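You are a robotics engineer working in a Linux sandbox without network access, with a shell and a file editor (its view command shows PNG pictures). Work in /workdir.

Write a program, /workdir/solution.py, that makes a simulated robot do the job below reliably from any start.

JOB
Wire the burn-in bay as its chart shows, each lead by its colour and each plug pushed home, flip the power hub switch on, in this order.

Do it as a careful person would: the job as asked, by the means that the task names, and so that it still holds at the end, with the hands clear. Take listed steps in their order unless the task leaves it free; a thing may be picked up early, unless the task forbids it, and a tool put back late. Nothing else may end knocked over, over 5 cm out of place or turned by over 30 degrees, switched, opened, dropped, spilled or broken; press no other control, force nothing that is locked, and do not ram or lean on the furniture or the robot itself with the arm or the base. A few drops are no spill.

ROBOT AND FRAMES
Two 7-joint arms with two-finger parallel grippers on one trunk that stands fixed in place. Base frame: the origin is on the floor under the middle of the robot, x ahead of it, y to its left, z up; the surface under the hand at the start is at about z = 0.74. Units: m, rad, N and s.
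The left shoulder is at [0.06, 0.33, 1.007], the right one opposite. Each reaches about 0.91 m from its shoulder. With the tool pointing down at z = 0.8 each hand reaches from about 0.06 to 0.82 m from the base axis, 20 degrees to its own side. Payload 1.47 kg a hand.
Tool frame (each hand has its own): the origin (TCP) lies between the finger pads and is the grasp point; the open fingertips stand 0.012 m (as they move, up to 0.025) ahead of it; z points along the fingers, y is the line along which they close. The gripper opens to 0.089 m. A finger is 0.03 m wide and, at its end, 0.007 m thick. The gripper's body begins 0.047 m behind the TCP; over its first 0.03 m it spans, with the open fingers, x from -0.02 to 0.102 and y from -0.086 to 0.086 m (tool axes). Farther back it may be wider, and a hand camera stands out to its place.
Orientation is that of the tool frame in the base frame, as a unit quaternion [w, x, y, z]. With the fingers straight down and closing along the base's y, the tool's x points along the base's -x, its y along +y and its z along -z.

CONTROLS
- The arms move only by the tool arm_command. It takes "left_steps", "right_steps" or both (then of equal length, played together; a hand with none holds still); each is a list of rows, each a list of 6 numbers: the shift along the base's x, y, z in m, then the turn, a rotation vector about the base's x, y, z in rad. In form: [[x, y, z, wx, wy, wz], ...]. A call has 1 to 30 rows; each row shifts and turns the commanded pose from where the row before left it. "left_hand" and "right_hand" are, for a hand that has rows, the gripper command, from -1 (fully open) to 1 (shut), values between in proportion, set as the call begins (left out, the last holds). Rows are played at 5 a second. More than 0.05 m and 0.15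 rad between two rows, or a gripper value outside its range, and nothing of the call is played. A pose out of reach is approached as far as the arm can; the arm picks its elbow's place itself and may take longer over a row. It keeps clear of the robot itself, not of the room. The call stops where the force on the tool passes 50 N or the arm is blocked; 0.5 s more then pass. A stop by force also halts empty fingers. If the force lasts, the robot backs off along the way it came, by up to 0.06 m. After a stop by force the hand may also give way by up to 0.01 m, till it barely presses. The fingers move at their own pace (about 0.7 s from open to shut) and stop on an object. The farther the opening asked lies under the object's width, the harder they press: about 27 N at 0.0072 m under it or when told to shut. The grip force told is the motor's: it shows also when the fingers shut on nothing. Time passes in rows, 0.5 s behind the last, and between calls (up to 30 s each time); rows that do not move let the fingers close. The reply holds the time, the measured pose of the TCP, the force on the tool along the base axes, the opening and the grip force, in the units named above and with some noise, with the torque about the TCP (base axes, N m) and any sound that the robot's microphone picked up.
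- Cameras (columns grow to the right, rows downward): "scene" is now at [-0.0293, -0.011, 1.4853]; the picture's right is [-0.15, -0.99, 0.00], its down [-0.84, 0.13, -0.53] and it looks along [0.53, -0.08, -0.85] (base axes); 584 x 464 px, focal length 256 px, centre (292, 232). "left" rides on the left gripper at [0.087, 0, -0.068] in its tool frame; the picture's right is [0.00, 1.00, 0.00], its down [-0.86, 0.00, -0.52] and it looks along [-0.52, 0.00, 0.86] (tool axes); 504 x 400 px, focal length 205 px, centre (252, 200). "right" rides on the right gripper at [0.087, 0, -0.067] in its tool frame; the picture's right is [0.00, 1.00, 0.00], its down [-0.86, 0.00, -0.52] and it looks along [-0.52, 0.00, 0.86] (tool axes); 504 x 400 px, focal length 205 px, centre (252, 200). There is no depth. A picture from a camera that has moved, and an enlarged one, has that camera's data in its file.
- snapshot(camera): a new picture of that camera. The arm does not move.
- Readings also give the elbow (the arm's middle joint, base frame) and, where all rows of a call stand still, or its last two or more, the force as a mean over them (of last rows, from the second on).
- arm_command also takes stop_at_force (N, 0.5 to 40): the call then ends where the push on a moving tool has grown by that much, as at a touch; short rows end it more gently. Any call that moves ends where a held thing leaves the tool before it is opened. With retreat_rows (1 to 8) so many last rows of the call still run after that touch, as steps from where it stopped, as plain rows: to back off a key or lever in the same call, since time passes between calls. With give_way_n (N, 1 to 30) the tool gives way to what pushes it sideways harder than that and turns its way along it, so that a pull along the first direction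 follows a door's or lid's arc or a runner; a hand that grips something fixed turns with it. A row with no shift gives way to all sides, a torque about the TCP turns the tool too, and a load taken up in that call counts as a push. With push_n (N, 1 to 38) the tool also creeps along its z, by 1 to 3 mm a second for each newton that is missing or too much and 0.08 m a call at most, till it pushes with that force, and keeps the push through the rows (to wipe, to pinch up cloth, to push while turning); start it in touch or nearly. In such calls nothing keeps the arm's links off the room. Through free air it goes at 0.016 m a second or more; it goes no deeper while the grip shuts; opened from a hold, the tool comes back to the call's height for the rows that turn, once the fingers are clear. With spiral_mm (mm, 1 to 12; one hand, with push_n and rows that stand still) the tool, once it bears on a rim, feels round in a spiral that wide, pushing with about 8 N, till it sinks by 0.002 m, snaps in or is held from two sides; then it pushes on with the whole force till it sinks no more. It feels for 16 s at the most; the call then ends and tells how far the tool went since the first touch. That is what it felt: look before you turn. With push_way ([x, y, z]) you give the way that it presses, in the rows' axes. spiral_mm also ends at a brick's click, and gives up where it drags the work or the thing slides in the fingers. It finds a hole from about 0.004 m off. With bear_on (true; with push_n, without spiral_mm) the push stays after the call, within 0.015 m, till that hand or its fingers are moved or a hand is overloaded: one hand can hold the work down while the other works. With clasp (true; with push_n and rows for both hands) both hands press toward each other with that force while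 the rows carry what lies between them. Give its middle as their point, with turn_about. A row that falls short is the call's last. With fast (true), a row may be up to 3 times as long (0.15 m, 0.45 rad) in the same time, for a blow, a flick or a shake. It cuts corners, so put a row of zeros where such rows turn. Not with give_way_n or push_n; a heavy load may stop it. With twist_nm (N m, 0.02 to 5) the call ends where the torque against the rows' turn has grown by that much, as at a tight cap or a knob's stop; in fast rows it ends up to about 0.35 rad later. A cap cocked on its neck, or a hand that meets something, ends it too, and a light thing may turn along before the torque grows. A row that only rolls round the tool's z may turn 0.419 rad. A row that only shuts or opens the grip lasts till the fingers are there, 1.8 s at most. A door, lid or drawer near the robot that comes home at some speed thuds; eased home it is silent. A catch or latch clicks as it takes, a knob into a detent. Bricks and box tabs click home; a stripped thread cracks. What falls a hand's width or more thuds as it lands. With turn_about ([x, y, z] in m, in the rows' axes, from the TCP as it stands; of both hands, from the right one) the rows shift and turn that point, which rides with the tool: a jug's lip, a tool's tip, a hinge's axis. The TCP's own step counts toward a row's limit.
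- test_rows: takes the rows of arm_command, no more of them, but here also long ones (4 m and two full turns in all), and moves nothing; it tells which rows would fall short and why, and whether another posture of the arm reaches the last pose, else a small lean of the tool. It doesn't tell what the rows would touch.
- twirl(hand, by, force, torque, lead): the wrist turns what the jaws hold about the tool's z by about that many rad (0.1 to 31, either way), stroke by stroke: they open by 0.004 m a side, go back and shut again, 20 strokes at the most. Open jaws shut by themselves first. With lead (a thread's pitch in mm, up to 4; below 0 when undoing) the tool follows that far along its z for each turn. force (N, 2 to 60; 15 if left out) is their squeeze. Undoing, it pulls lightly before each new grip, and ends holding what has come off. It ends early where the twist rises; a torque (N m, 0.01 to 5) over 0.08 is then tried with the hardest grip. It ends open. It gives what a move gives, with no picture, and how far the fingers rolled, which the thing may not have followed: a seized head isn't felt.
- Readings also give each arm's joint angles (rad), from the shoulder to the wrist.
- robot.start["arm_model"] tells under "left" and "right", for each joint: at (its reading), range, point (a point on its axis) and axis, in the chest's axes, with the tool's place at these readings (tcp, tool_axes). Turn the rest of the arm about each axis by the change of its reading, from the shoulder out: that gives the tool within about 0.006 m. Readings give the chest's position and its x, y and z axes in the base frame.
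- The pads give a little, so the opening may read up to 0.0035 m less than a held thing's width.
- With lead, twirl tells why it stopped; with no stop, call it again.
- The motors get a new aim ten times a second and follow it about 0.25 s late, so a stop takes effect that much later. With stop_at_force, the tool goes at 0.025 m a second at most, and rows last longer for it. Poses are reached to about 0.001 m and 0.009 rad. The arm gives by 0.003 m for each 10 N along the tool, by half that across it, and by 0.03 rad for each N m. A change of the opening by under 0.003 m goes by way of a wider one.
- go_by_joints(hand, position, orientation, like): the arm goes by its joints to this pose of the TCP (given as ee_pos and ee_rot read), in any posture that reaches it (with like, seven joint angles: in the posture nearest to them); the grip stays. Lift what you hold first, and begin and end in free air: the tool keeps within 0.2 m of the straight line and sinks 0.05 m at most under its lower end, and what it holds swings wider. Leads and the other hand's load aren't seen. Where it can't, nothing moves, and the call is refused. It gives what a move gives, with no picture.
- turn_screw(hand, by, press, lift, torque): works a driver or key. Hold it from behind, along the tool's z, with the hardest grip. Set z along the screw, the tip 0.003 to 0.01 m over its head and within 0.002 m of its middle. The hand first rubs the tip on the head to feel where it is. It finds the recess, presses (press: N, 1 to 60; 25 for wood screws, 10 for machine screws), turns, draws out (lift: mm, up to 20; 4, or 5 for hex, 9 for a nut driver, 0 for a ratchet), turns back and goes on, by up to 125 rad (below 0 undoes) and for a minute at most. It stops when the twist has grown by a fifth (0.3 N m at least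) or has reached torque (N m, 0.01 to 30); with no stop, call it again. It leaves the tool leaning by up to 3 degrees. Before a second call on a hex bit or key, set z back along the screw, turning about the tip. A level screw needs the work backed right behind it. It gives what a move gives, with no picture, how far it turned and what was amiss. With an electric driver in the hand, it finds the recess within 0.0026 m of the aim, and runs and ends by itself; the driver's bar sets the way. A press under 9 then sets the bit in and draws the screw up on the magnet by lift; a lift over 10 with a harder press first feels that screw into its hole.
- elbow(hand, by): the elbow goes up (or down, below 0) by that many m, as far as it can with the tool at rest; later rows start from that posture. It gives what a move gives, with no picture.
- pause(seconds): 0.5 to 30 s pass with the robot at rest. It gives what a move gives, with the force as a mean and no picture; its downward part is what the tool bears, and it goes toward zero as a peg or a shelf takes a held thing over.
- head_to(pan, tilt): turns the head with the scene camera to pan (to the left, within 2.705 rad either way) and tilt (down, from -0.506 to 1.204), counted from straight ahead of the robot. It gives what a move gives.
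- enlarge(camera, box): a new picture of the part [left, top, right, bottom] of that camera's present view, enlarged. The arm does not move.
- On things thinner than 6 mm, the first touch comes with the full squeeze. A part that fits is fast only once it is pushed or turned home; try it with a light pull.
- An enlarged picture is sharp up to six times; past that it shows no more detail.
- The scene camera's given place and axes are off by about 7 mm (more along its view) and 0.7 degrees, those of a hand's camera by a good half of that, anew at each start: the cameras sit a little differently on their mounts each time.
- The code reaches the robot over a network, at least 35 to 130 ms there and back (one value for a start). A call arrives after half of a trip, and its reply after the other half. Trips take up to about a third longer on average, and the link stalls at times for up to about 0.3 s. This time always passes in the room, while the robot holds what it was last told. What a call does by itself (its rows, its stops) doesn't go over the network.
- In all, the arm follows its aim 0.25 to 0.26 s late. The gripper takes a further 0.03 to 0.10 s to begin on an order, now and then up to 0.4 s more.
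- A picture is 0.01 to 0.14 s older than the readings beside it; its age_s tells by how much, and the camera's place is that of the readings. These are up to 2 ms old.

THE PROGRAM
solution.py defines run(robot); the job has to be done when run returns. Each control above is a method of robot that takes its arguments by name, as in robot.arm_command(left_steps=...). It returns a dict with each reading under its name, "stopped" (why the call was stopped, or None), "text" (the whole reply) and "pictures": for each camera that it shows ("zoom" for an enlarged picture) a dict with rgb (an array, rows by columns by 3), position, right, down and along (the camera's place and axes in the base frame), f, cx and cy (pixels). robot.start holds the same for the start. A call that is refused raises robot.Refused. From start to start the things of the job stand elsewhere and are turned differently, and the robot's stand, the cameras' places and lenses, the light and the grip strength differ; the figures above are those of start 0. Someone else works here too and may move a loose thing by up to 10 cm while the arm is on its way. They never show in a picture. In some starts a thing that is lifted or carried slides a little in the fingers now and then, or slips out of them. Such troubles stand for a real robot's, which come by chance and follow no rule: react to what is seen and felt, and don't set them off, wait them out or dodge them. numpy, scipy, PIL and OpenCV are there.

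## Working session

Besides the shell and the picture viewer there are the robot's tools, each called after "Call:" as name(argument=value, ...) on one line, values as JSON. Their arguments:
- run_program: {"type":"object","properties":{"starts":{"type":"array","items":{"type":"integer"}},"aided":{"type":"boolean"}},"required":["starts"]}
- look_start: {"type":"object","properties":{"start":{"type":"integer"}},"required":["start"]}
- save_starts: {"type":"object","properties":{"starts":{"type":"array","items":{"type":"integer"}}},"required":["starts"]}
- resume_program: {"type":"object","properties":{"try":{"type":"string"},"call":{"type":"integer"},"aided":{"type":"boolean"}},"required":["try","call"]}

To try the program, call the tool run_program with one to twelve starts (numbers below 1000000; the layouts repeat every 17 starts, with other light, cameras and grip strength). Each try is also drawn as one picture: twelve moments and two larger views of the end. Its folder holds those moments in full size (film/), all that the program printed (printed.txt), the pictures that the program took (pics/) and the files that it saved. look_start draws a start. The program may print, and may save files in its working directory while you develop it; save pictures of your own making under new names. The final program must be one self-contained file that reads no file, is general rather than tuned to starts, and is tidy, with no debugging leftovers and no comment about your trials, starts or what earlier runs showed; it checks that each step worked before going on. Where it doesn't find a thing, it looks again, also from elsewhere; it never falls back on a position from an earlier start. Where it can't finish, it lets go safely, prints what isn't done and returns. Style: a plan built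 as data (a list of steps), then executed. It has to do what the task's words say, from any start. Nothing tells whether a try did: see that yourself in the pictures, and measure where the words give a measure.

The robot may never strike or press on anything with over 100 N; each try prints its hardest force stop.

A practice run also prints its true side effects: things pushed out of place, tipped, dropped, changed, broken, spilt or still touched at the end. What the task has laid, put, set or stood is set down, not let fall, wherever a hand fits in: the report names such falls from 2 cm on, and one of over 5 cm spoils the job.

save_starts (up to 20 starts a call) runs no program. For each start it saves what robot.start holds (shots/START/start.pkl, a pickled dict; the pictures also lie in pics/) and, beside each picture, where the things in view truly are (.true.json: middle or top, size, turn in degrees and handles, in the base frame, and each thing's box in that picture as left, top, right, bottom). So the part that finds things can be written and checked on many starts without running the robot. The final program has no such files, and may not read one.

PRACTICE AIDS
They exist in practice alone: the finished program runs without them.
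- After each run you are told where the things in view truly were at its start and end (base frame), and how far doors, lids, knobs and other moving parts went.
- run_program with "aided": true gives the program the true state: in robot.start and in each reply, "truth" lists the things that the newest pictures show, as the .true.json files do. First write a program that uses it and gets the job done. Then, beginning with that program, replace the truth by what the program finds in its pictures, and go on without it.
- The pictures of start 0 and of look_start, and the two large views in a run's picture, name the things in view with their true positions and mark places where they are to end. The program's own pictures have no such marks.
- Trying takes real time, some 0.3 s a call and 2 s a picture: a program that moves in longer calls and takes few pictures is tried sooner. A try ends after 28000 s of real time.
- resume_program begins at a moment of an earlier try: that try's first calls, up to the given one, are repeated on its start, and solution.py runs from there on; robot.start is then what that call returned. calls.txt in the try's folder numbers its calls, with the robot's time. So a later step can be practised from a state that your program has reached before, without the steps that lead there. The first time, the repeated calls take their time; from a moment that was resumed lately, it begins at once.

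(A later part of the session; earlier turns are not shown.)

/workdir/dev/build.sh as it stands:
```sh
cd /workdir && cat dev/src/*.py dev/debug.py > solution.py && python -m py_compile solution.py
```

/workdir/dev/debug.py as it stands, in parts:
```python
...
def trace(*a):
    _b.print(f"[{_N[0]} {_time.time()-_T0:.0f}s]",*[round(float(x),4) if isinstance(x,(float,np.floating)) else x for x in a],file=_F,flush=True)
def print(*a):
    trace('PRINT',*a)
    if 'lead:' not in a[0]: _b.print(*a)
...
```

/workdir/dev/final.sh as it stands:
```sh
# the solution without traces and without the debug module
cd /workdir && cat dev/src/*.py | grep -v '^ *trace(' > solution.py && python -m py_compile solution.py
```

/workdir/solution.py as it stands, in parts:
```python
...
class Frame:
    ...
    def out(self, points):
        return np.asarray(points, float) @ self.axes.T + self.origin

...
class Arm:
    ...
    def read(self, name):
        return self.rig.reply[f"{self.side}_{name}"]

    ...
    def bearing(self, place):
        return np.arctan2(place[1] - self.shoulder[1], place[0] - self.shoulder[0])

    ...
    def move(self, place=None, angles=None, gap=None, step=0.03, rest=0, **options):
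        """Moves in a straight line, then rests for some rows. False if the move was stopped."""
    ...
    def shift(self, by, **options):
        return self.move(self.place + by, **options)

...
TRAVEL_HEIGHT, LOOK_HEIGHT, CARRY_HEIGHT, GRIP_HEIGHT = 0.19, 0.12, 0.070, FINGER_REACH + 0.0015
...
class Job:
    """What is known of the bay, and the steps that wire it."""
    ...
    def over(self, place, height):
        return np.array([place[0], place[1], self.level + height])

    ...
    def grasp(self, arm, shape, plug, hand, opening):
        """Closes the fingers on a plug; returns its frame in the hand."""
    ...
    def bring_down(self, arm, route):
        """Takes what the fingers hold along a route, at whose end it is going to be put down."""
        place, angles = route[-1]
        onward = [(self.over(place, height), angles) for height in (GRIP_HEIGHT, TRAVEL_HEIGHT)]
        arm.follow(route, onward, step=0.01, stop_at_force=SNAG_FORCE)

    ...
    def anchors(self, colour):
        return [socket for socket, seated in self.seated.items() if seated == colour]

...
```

```bash
cd /workdir && cut -c1-160 runs/031_start63/trace.txt; sh dev/build.sh; python -c "
print([(s,s%17) for s in range(101,140)])"
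```

```text
[3 691s] green 1 [-0.091 -0.09  -0.032] 5.0388 network switch 3 right 0
[3 692s] travel right -0.295 [-1.49  -0.9    1.329  2.183  0.89   1.366 -0.631]
[6 694s]   true green plug [ 0.498 -0.269  0.746] 5 88 in hand [  14.142    1.425 -113.504]
[6 696s] seen [ 0.498 -0.269  0.746] 4.8765 [0.026 0.029 0.   ] 0.0
[10 703s] grasped 0.0151 [ 17.887   0.    -24.012]
[16 722s]   true green plug [ 0.503 -0.05   0.779] 0 90 in hand [ 19.5    -0.117 -23.7  ]
[16 722s] hold [ 0.576  0.079 -0.627] [ 0.037 -0.748  0.   ] 0.9995
[18 730s] touch [-5.706 -0.303 -0.282] [0.1542, -0.0744, 1.1264]
[19 738s] pushed [ 1.094 -0.703  0.818] True
[22 742s] home [-22.767  -0.888  21.088] 0.0155
[23 744s] stop 16 stopped in row 6 (right hand): the force on the tool changed by as much as was asked; the 
[23 744s] home [-22.367  -0.888  21.288] 0.0155
[(101, 16), (102, 0), (103, 1), (104, 2), (105, 3), (106, 4), (107, 5), (108, 6), (109, 7), (110, 8), (111, 9), (112, 10), (113, 11), (114, 12), (115, 13), (116, 14), (117, 15), (118, 16), (119, 0), (120, 1), (121, 2), (122, 3), (123, 4), (124, 5), (125, 6), (126, 7), (127, 8), (128, 9), (129, 10), (130, 11), (131, 12), (132, 13), (133, 14), (134, 15), (135, 16), (136, 0), (137, 1), (138, 2), (139, 3)]
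```

```bash
cd /workdir && cat > dev/p9.py <<'E'

_fetch=Job.fetch; DONE=set()
def fetch(self, arm, colour, shape, plug, socket, grip):
    if self.anchors(colour) and colour in ("purple","yellow","green") and colour not in DONE:
        DONE.add(colour)
        self.grasp(arm, shape, plug, *grip)
        anchor=self.anchors(colour)[0]
        side=np.sign(socket.along-anchor.along)
        goal=self.bay.out([-0.2, np.clip(anchor.along+side*0.1,-0.05,0.38), 0])
        ang=np.array([arm.bearing(goal)+side*2.75,0,0])
        trace("PROBE twist", colour)
        self.bring_down(arm,[(self.over(arm.place,CARRY_HEIGHT),arm.angles),(self.over(goal,CARRY_HEIGHT),ang)])
        self.setbacks=[]
        return
    return _fetch(self, arm, colour, shape, plug, socket, grip)
Job.fetch=fetch
_ins=Job.insert
def insert(self, arm, shape, held, socket):
    if socket.name in ("power hub A","power hub C") and socket not in DONE:
        DONE.add(socket)
        ok=_ins(self, arm, shape, held, socket)
        if ok and socket.name=="power hub C":
            arm.shift(-self.bay.axes[:,0]*0.0075,step=0.002)
        trace("PROBE leave", socket.name, ok)
        arm.move(gap=0.025,rest=4)
        arm.shift(-self.bay.axes[:,0]*0.025,step=0.003)
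        arm.move(gap=0.0,rest=4) if False else None
        return False
    return _ins(self, arm, shape, held, socket)
Job.insert=insert
E
cat dev/src/*.py dev/debug.py dev/p9.py > solution.py && python -m py_compile solution.py
```

```text
(no output)
```

Call:
run_program(starts=[1,2,6,11], aided=true)

```text
start 1: the program ran to its end; ended at 922 s after 451 calls; force stops 0; side effects: none; picture: runs/032_start1/film.png
truly, at the start (base frame, m): purple usb lead middle [0.462, 0.147, 0.742]; purple plug middle [0.461, 0.05, 0.744], turned -168.0 degrees; purple plug middle [0.5, 0.059, 0.744], turned -168.0 degrees; yellow network lead middle [0.372, -0.003, 0.743]; yellow plug middle [0.353, -0.119, 0.746], turned -179.0 degrees; yellow plug middle [0.393, -0.118, 0.746], turned -179.0 degrees; green network lead middle [0.44, -0.333, 0.743]; green plug middle [0.442, -0.186, 0.746], turned -6.0 degrees; green plug middle [0.48, -0.191, 0.746], turned -8.0 degrees; red power lead middle [0.351, 0.092, 0.744]; red plug middle [0.295, -0.035, 0.746], turned 165.0 degrees; red plug middle [0.336, -0.039, 0.747], turned 162.0 degrees; orange power lead middle [0.396, -0.331, 0.744]; orange plug middle [0.358, -0.216, 0.746], turned 10.0 degrees; orange plug middle [0.391, -0.222, 0.746], turned 15.0 degrees; power hub switch middle [0.647, -0.172, 0.813], slid to 0.0 (shut 0.0, open 0.016)
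truly, at the end (base frame, m): purple usb lead middle [0.489, 0.178, 0.762]; purple plug middle [0.58, 0.151, 0.778], turned -90.0 degrees; purple plug middle [0.58, 0.212, 0.778], turned -90.0 degrees; yellow network lead middle [0.47, 0.059, 0.759]; yellow plug middle [0.582, 0.022, 0.778], turned -90.0 degrees; yellow plug middle [0.582, 0.114, 0.778], turned -90.0 degrees; green network lead middle [0.455, -0.162, 0.755]; green plug middle [0.582, -0.05, 0.778], turned -90.0 degrees; green plug middle [0.582, -0.314, 0.777], turned -89.0 degrees; red power lead middle [0.457, -0.035, 0.759]; red plug middle [0.581, -0.142, 0.778], turned -90.0 degrees; red plug middle [0.581, 0.077, 0.778], turned -89.0 degrees; orange power lead middle [0.571, -0.293, 0.798]; orange plug middle [0.581, -0.219, 0.778], turned -89.0 degrees; orange plug middle [0.58, -0.351, 0.777], turned 94.0 degrees; power hub switch middle [0.647, -0.188, 0.813], slid to 0.016 (shut 0.0, open 0.016)
truly, parts that move: power hub switch slides from 0 (shut) to 16 (open) mm: 0 at the start, 0 to 16 on the way, 16 at the end
The bay is wired and the power hub is on.

start 2: the program ran to its end; ended at 848 s after 416 calls; force stops 0; side effects: none; picture: runs/032_start2/film.png
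truly, at the start (base frame, m): purple usb lead middle [0.476, 0.026, 0.742]; purple plug middle [0.448, -0.066, 0.744], turned 175.0 degrees; purple plug middle [0.487, -0.069, 0.744], turned 175.0 degrees; yellow network lead middle [0.332, 0.056, 0.744]; yellow plug middle [0.347, -0.06, 0.746], turned -163.0 degrees; yellow plug middle [0.386, -0.049, 0.746], turned -163.0 degrees; green network lead middle [0.402, -0.369, 0.743]; green plug middle [0.436, -0.225, 0.746], turned -21.0 degrees; green plug middle [0.473, -0.24, 0.746], turned -21.0 degrees; red power lead middle [0.295, 0.11, 0.743]; red plug middle [0.258, -0.021, 0.746], turned 173.0 degrees; red plug middle [0.29, -0.024, 0.746], turned 173.0 degrees; orange power lead middle [0.306, -0.307, 0.743]; orange plug middle [0.26, -0.2, 0.746], turned 13.0 degrees; orange plug middle [0.299, -0.191, 0.746], turned 13.0 degrees; power hub switch middle [0.597, -0.222, 0.813], slid to 0.0 (shut 0.0, open 0.016)
truly, at the end (base frame, m): purple usb lead middle [0.439, 0.127, 0.762]; purple plug middle [0.53, 0.101, 0.779], turned -90.0 degrees; purple plug middle [0.531, 0.162, 0.778], turned -90.0 degrees; yellow network lead middle [0.424, -0.007, 0.761]; yellow plug middle [0.532, -0.028, 0.778], turned -90.0 degrees; yellow plug middle [0.533, 0.064, 0.778], turned -90.0 degrees; green network lead middle [0.437, -0.224, 0.755]; green plug middle [0.533, -0.1, 0.778], turned -90.0 degrees; green plug middle [0.533, -0.364, 0.778], turned -90.0 degrees; red power lead middle [0.428, -0.078, 0.762]; red plug middle [0.531, 0.027, 0.778], turned -90.0 degrees; red plug middle [0.531, -0.192, 0.778], turned -90.0 degrees; orange power lead middle [0.42, -0.336, 0.759]; orange plug middle [0.531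, -0.268, 0.778], turned -90.0 degrees; orange plug middle [0.531, -0.401, 0.778], turned -90.0 degrees; power hub switch middle [0.597, -0.238, 0.813], slid to 0.016 (shut 0.0, open 0.016)
truly, parts that move: power hub switch slides from 0 (shut) to 16 (open) mm: 0 at the start, 0 to 16 on the way, 16 at the end
The bay is wired and the power hub is on.

start 6: the program ran to its end; ended at 1012 s after 491 calls; force stops 0; side effects: none; picture: runs/032_start6/film.png
truly, at the start (base frame, m): purple usb lead middle [0.47, 0.026, 0.742]; purple plug middle [0.447, -0.068, 0.744], turned 178.0 degrees; purple plug middle [0.487, -0.069, 0.744], turned 178.0 degrees; yellow network lead middle [0.354, 0.07, 0.743]; yellow plug middle [0.339, -0.05, 0.746], turned -177.0 degrees; yellow plug middle [0.381, -0.042, 0.746], turned 178.0 degrees; green network lead middle [0.469, -0.385, 0.743]; green plug middle [0.44, -0.24, 0.746], turned 4.0 degrees; green plug middle [0.48, -0.237, 0.746], turned 4.0 degrees; red power lead middle [0.352, 0.134, 0.744]; red plug middle [0.255, 0.038, 0.746], turned 143.0 degrees; red plug middle [0.288, 0.015, 0.746], turned 147.0 degrees; orange power lead middle [0.325, -0.246, 0.743]; orange plug middle [0.302, -0.132, 0.746], turned 2.0 degrees; orange plug middle [0.342, -0.131, 0.746], turned 2.0 degrees; power hub switch middle [0.597, -0.222, 0.813], slid to 0.0 (shut 0.0, open 0.016)
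truly, at the end (base frame, m): purple usb lead middle [0.439, 0.128, 0.762]; purple plug middle [0.53, 0.101, 0.779], turned -90.0 degrees; purple plug middle [0.53, 0.162, 0.778], turned -90.0 degrees; yellow network lead middle [0.419, 0.019, 0.76]; yellow plug middle [0.532, -0.028, 0.778], turned -90.0 degrees; yellow plug middle [0.533, 0.064, 0.778], turned -90.0 degrees; green network lead middle [0.411, -0.257, 0.757]; green plug middle [0.532, -0.1, 0.778], turned -89.0 degrees; green plug middle [0.532, -0.365, 0.778], turned -87.0 degrees; red power lead middle [0.406, -0.081, 0.759]; red plug middle [0.531, -0.192, 0.779], turned -91.0 degrees; red plug middle [0.531, 0.027, 0.778], turned -90.0 degrees; orange power lead middle [0.42, -0.331, 0.762]; orange plug middle [0.53, -0.268, 0.779], turned -90.0 degrees; orange plug middle [0.53, -0.401, 0.778], turned -91.0 degrees; power hub switch middle [0.597, -0.238, 0.813], slid to 0.016 (shut 0.0, open 0.016)
truly, parts that move: power hub switch slides from 0 (shut) to 16 (open) mm: 0 at the start, 0 to 16 on the way, 16 at the end
The bay is wired and the power hub is on.

start 11: the program ran to its end; ended at 925 s after 454 calls; force stops 0; side effects: none; picture: runs/032_start11/film.png
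truly, at the start (base frame, m): purple usb lead middle [0.462, 0.062, 0.742]; purple plug middle [0.46, -0.036, 0.744], turned -162.0 degrees; purple plug middle [0.498, -0.024, 0.744], turned -163.0 degrees; yellow network lead middle [0.415, 0.153, 0.743]; yellow plug middle [0.38, 0.041, 0.746], turned 172.0 degrees; yellow plug middle [0.419, 0.035, 0.746], turned 172.0 degrees; green network lead middle [0.518, -0.372, 0.743]; green plug middle [0.476, -0.23, 0.746], turned 9.0 degrees; green plug middle [0.516, -0.224, 0.746], turned 9.0 degrees; red power lead middle [0.287, 0.139, 0.743]; red plug middle [0.299, 0.004, 0.746], turned -166.0 degrees; red plug middle [0.338, 0.013, 0.746], turned -167.0 degrees; orange power lead middle [0.322, -0.241, 0.743]; orange plug middle [0.33, -0.125, 0.746], turned -14.0 degrees; orange plug middle [0.368, -0.135, 0.746], turned -14.0 degrees; power hub switch middle [0.647, -0.172, 0.813], slid to 0.0 (shut 0.0, open 0.016)
truly, at the end (base frame, m): purple usb lead middle [0.489, 0.186, 0.762]; purple plug middle [0.58, 0.151, 0.779], turned -90.0 degrees; purple plug middle [0.58, 0.212, 0.778], turned -89.0 degrees; yellow network lead middle [0.469, 0.063, 0.76]; yellow plug middle [0.582, 0.022, 0.778], turned -90.0 degrees; yellow plug middle [0.582, 0.114, 0.778], turned -90.0 degrees; green network lead middle [0.452, -0.182, 0.756]; green plug middle [0.582, -0.05, 0.778], turned -90.0 degrees; green plug middle [0.582, -0.314, 0.778], turned -90.0 degrees; red power lead middle [0.457, -0.031, 0.759]; red plug middle [0.581, -0.142, 0.779], turned -90.0 degrees; red plug middle [0.581, 0.077, 0.778], turned -90.0 degrees; orange power lead middle [0.47, -0.285, 0.761]; orange plug middle [0.581, -0.218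, 0.779], turned -90.0 degrees; orange plug middle [0.581, -0.351, 0.778], turned -90.0 degrees; power hub switch middle [0.647, -0.188, 0.813], slid to 0.016 (shut 0.0, open 0.016)
truly, parts that move: power hub switch slides from 0 (shut) to 16 (open) mm: 0 at the start, 0 to 16 on the way, 16 at the end
The bay is wired and the power hub is on.
```

```bash
cd /workdir && for s in 1 2 6 11; do echo "== $s"; grep -n "PROBE\|PRINT\|STOPPED\|TEXT\|ELBOW\| tow \|grasped 0.00\|grasped 0.01[0-3].*" runs/032_start$s/trace.txt | grep -v "grasped 0.01[12]" | cut -c1-140; grep -A8 "PROBE leave" runs/032_start$s/trace.txt | grep "check\|home \|stop" | cut -c1-120; done
```

```text
== 1
24:[82 134s] PROBE twist purple
52:[151 292s] PROBE twist yellow
81:[220 419s] PROBE twist green
116:[300 609s] PROBE leave power hub A True
125:[325 649s] tow 0.182 False [-0.207 -0.09  -0.036] -68.6221 right [-0.28   0.38  -0.036] -68.6221
136:[363 800s] PROBE leave power hub C True
176:[447 946s] TEXT heard: click
179:[451 951s] PRINT The bay is wired and the power hub is on.
[309 626s] check power hub A [-0.042 -0.008  0.   ] 0.0503 0.9857
[315 632s] home [-21.693   0.074  20.941] 0.0123
[316 634s] stop 16 stopped in row 8 (right hand): the force on the tool changed by as much as was asked; the 
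[316 634s] home [-21.393   0.275  21.141] 0.0123
[372 822s] check power hub C [-4.567  0.129  0.09 ] -0.4353 0.9749
[378 828s] home [-26.021   0.27   21.141] 0.0121
[379 830s] stop 16 stopped in row 12 (right hand): the force on the tool changed by as much as was asked; the
[379 830s] home [-22.321   0.274  21.541] 0.0121
== 2
24:[82 146s] PROBE twist purple
52:[151 296s] PROBE twist yellow
83:[220 423s] PROBE twist green
117:[300 629s] PROBE leave power hub A True
147:[370 781s] PROBE leave power hub C True
167:[409 826s] TEXT heard: click
170:[413 829s] PRINT The bay is wired and the power hub is on.
[309 644s] check power hub A [-0.597  0.145  0.022] -0.6294 0.9924
[315 651s] home [-22.631   0.01   21.699] 0.012
[316 654s] stop 16 stopped in row 11 (right hand): the force on the tool changed by as much as was asked; the
[316 654s] home [-20.831  -0.391  19.999] 0.0113
[382 796s] check power hub C [-6.086 -0.086  0.017] 0.7375 0.9762
[388 803s] home [-27.89   -0.486  21.399] 0.012
[389 806s] stop 16 stopped in row 14 (right hand): the force on the tool changed by as much as was asked; the
[389 806s] home [-21.29   -0.091  20.599] 0.012
[395 812s] check drive dock USB [ 0.64   0.198 -0.087] 0.1757 0.9803
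== 6
23:[85 159s] PROBE twist purple
51:[154 306s] PROBE twist yellow
81:[223 428s] PROBE twist green
108:[287 572s] tow 0.054 True [-0.288  0.288 -0.036] 68.5524 right [-0.26   0.26  -0.036] 91.0524
120:[323 664s] PROBE leave power hub A True
130:[348 707s] tow 0.098 False [-0.195  0.007 -0.036] 100.0116 right [-0.16  -0.1   -0.036] 100.0116
155:[415 868s] PROBE leave power hub C True
156:[416 870s] TEXT heard: pop
159:[427 881s] PRINT orange lead: the plug did not snap in
161:[428 885s] tow 0.054 True [-0.072 -0.052 -0.036] 9.7326 right [-0.14  -0.01  -0.036] 9.7326
187:[487 977s] TEXT heard: click
190:[491 980s] PRINT The bay is wired and the power hub is on.
[332 681s] check power hub A [-0.437  0.125 -0.172] 0.6499 0.9939
[338 688s] home [-21.529  -0.126  21.174] 0.012
[339 690s] stop 16 stopped in row 9 (right hand): the force on the tool changed by as much as was asked; the 
[339 690s] home [-21.229  -0.125  20.974] 0.012
[427 881s] check power hub C [-5.272 -5.915 -0.056] -24.7884 0.0
== 11
24:[82 141s] PROBE twist purple
40:[121 227s] PRINT yellow lead: the hand cannot get at the plug
44:[127 236s] PRINT yellow lead: the hand cannot get at the plug
46:[130 240s] tow 0.054 True [-0.207  0.27  -0.036] -73.9425 left [-0.16   0.26  -0.036] -73.9425
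60:[175 322s] tow 0.086 True [-0.218  0.288 -0.036] -87.2576 left [-0.2    0.29  -0.036] -64.7576
66:[201 369s] PROBE twist yellow
94:[270 497s] PROBE twist green
128:[349 692s] PROBE leave power hub A True
154:[414 822s] PROBE leave power hub C True
170:[450 859s] TEXT heard: click
173:[454 863s] PRINT The bay is wired and the power hub is on.
[358 707s] check power hub A [ 0.06   0.026 -0.182] 0.516 0.9921
[364 715s] home [-21.346   0.391  21.283] 0.0119
[365 717s] stop 16 stopped in row 8 (right hand): the force on the tool changed by as much as was asked; the 
[365 717s] home [-21.146   0.391  21.483] 0.0119
[423 833s] check power hub C [-2.954 -0.073 -0.044] 1.3023 0.97
[429 839s] home [-24.282  -0.216  21.583] 0.0123
[430 842s] stop 16 stopped in row 12 (right hand): the force on the tool changed by as much as was asked; the
[430 842s] home [-20.983   0.292  21.083] 0.0123
[436 847s] check drive dock USB [ 0.815  0.48  -0.163] 0.9341 0.9735
[437 848s] check black computer USB [ 1.211  0.536 -0.383] -0.2608 0.9788
[438 849s] check black computer NET [ 0.456  0.072 -0.064] 0.2856 0.9707
[439 850s] check network switch 1 [ 0.237 -0.101 -0.256] 0.0552 0.983
```

```bash
cd /workdir && sh dev/final.sh && awk 'length>110{print FILENAME":"FNR": "length}' solution.py | wc -l && for f in dev/src/*.py; do awk 'length>110 && $1 !~ /^trace\(/ {print FILENAME":"FNR" ("length"): "$0}' $f; done; python - <<'E'
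import ast,re,collections
s=open('/workdir/solution.py').read();t=ast.parse(s)
words=collections.Counter(re.findall(r'[A-Za-z_]\w*',s))
for n in ast.walk(t):
    if isinstance(n,(ast.FunctionDef,ast.ClassDef)) and words[n.name]<2: print('unused def',n.name)
for n in t.body:
    if isinstance(n,ast.Assign):
        for x in ast.walk(n.targets[0]):
            if isinstance(x,ast.Name) and words[x.id]<2: print('unused const',x.id)
    if isinstance(n,(ast.Import,ast.ImportFrom)):
        for a in n.names:
            if words[a.asname or a.name]<2: print('unused import',a.name)
for f in ast.walk(t):
    if isinstance(f,ast.FunctionDef):
        st={x.id for x in ast.walk(f) if isinstance(x,ast.Name) and isinstance(x.ctx,ast.Store)}|{a.arg for a in f.args.args}
        ld={x.id for x in ast.walk(f) if isinstance(x,ast.Name) and isinstance(x.ctx,ast.Load)}
        u=st-ld-{'_','self'}
        if u: print('unused local',f.name,u)
attrs=collections.Counter(x.attr for x in ast.walk(t) if isinstance(x,ast.Attribute) and isinstance(x.ctx,ast.Load))
print('write-only attrs',{x.attr for x in ast.walk(t) if isinstance(x,ast.Attribute) and isinstance(x.ctx,ast.Store) and not attrs[x.attr]})
E
```

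```text
31
dev/src/a_base.py:261 (113):                             lambda joints: weights[:, None] * np.r_[self.forward(joints)[2], np.eye(7)[[fixed]]],
dev/src/c_see.py:98 (118):     drift, chroma = (28, colours.chroma * (colours.chroma <= DIM_CHROMA)) if is_warm(colour) else (50, colours.chroma)
dev/src/c_see.py:99 (111):     shaded = (ramp(colours.hue_distance(HUES[colour]), drift + 7, drift) * ramp(colours.saturation, 0.85, 0.93)
dev/src/c_see.py:115 (115):     foreign = np.max([colours.lead(other) for other in HUES if other != colour], 0) * (colours.chroma > DIM_CHROMA)
dev/src/c_see.py:199 (113):         self.bulk = cv2.morphologyEx(solid, cv2.MORPH_OPEN, cv2.getStructuringElement(cv2.MORPH_ELLIPSE, (9, 9)))
dev/src/c_see.py:231 (125):         bridged = cv2.morphologyEx(mask, cv2.MORPH_CLOSE, np.ones((9, 9))) * cv2.dilate(self.others(colour), np.ones((3, 3)))
dev/src/d_job.py:35 (116):     fingers = [(share * np.interp(z, heights, half_width), side * (opening / 2 + np.interp(z, heights, outward)), z)
dev/src/d_job.py:164 (118):         spots = [shifted(self.bay, x, y) for x, y in product((-0.12, -0.18, -0.24, -0.3), np.arange(0.1, 0.42, 0.03))]
dev/src/d_job.py:165 (114):         for spot in sorted(spots, key=lambda spot: bench.area(bench.any, spot, (-0.04, 0.04), (-0.03, 0.03)))[:6]:
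dev/src/d_job.py:169 (113):                 touched = not arm.move(self.over(spot.origin, FINGER_REACH - 0.006), step=0.001, stop_at_force=3)
dev/src/d_job.py:175 (112):                     self.bay, self.rig.errors, _ = adjust(self.sightings, self.bay, self.rig.errors, self.bench)
dev/src/d_job.py:213 (111):                 yield PLUG_SCORE + 0.1, shifted(facing(points[-1], points[-1] - points[-6]), max(hidden, 0.05))
dev/src/d_job.py:221 (120):             plugs = sorted([*bench.plugs(colour, shape), *self.overhanging(bench, colour)], key=lambda found: -found[0])
dev/src/d_job.py:247 (111):             return (3.0 * (not self.can_fetch(arm, plug, socket, shape.width + 0.006)) + 1.0 * (plug in pinned)
dev/src/d_job.py:264 (111):                 seen, filled = fit_plug(bench.picture, colour, shape, seen, (0.004, 0.004, 0.0005, 0.15, 0.01))
dev/src/d_job.py:270 (111):             settled = np.linalg.norm(seen.origin - plug.origin) < 0.02 and abs(wrap(seen.yaw - plug.yaw)) < 0.5
dev/src/d_job.py:284 (112):                 options.append((landed_on - 1000 * opening + 100 * abs(angles_of(hand.axes)[2]), hand, opening))
dev/src/d_job.py:298 (116):         if arm.hand.origin[2] > on_cable[2] + 0.001 and not arm.move(on_cable, step=0.001, rest=1, stop_at_force=5):
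dev/src/d_job.py:311 (113):         """Lowers whatever the fingers hold onto the bench, and opens them too wide for a bent cable to stick."""
dev/src/d_job.py:317 (111):             arm.move(gap=next((gap for gap in (0.05, 0.035, 0.025) if self.fits(arm.hand, gap)), None), rest=4)
dev/src/d_job.py:326 (113):                                             (side * (arm.gap / 2 - 0.0007), side * 0.03), (-FINGER_REACH, 0.01)))
dev/src/d_job.py:433 (113):         points = np.r_[[self.over(plug.out([-BODY - BOOT, 0, 0]), CABLE / 2)], bench.trace(colour, plug)[:count]]
dev/src/d_job.py:437 (115):                 points = np.r_[points, np.linspace(points[-1], rest[0], count + 1 - len(points) - len(rest)), rest]
dev/src/d_job.py:444 (115):             grip, piece = facing(points[index], points[index - 3] - points[index + 3]), points[index - 3:index + 4]
dev/src/d_job.py:451 (115):             if length < least or bench.values(bench.any, piece).mean() < 0.3 or not all(map(self.on_bench, piece)):
dev/src/d_job.py:465 (111):         spans = [end.along - anchor.along for anchor in self.anchors(colour) for end in self.vacancies(colour)]
dev/src/d_job.py:466 (113):         clutter = cv2.blur(bench.any if pinch.lifted else np.maximum(bench.others(colour), bench.bulk), (51, 51))
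dev/src/d_job.py:556 (122):         stops = [self.bay.out([x, socket.along + side * y, 0]) for x, y in ((-STAND_OFF, 0), (-0.2, 0.08), (-0.25, 0.25))]
dev/src/d_job.py:580 (114):             return min(s.along for s in self.wiring[other]) < end.along < max(s.along for s in self.wiring[other])
dev/src/d_job.py:594 (112):             if twin is not plug and len(sockets) > 1 and self.lifts < 2 and self.stranded(colour, twin, socket):
dev/src/d_job.py:638 (111):         seen, filled = fit_plug(picture, colour, SHAPES[socket.kind], home, (0.004, 0.002, 0.0002, 0.15, 0.02))
unused def __matmul__
unused local in_fingers {'change'}
write-only attrs set()
```

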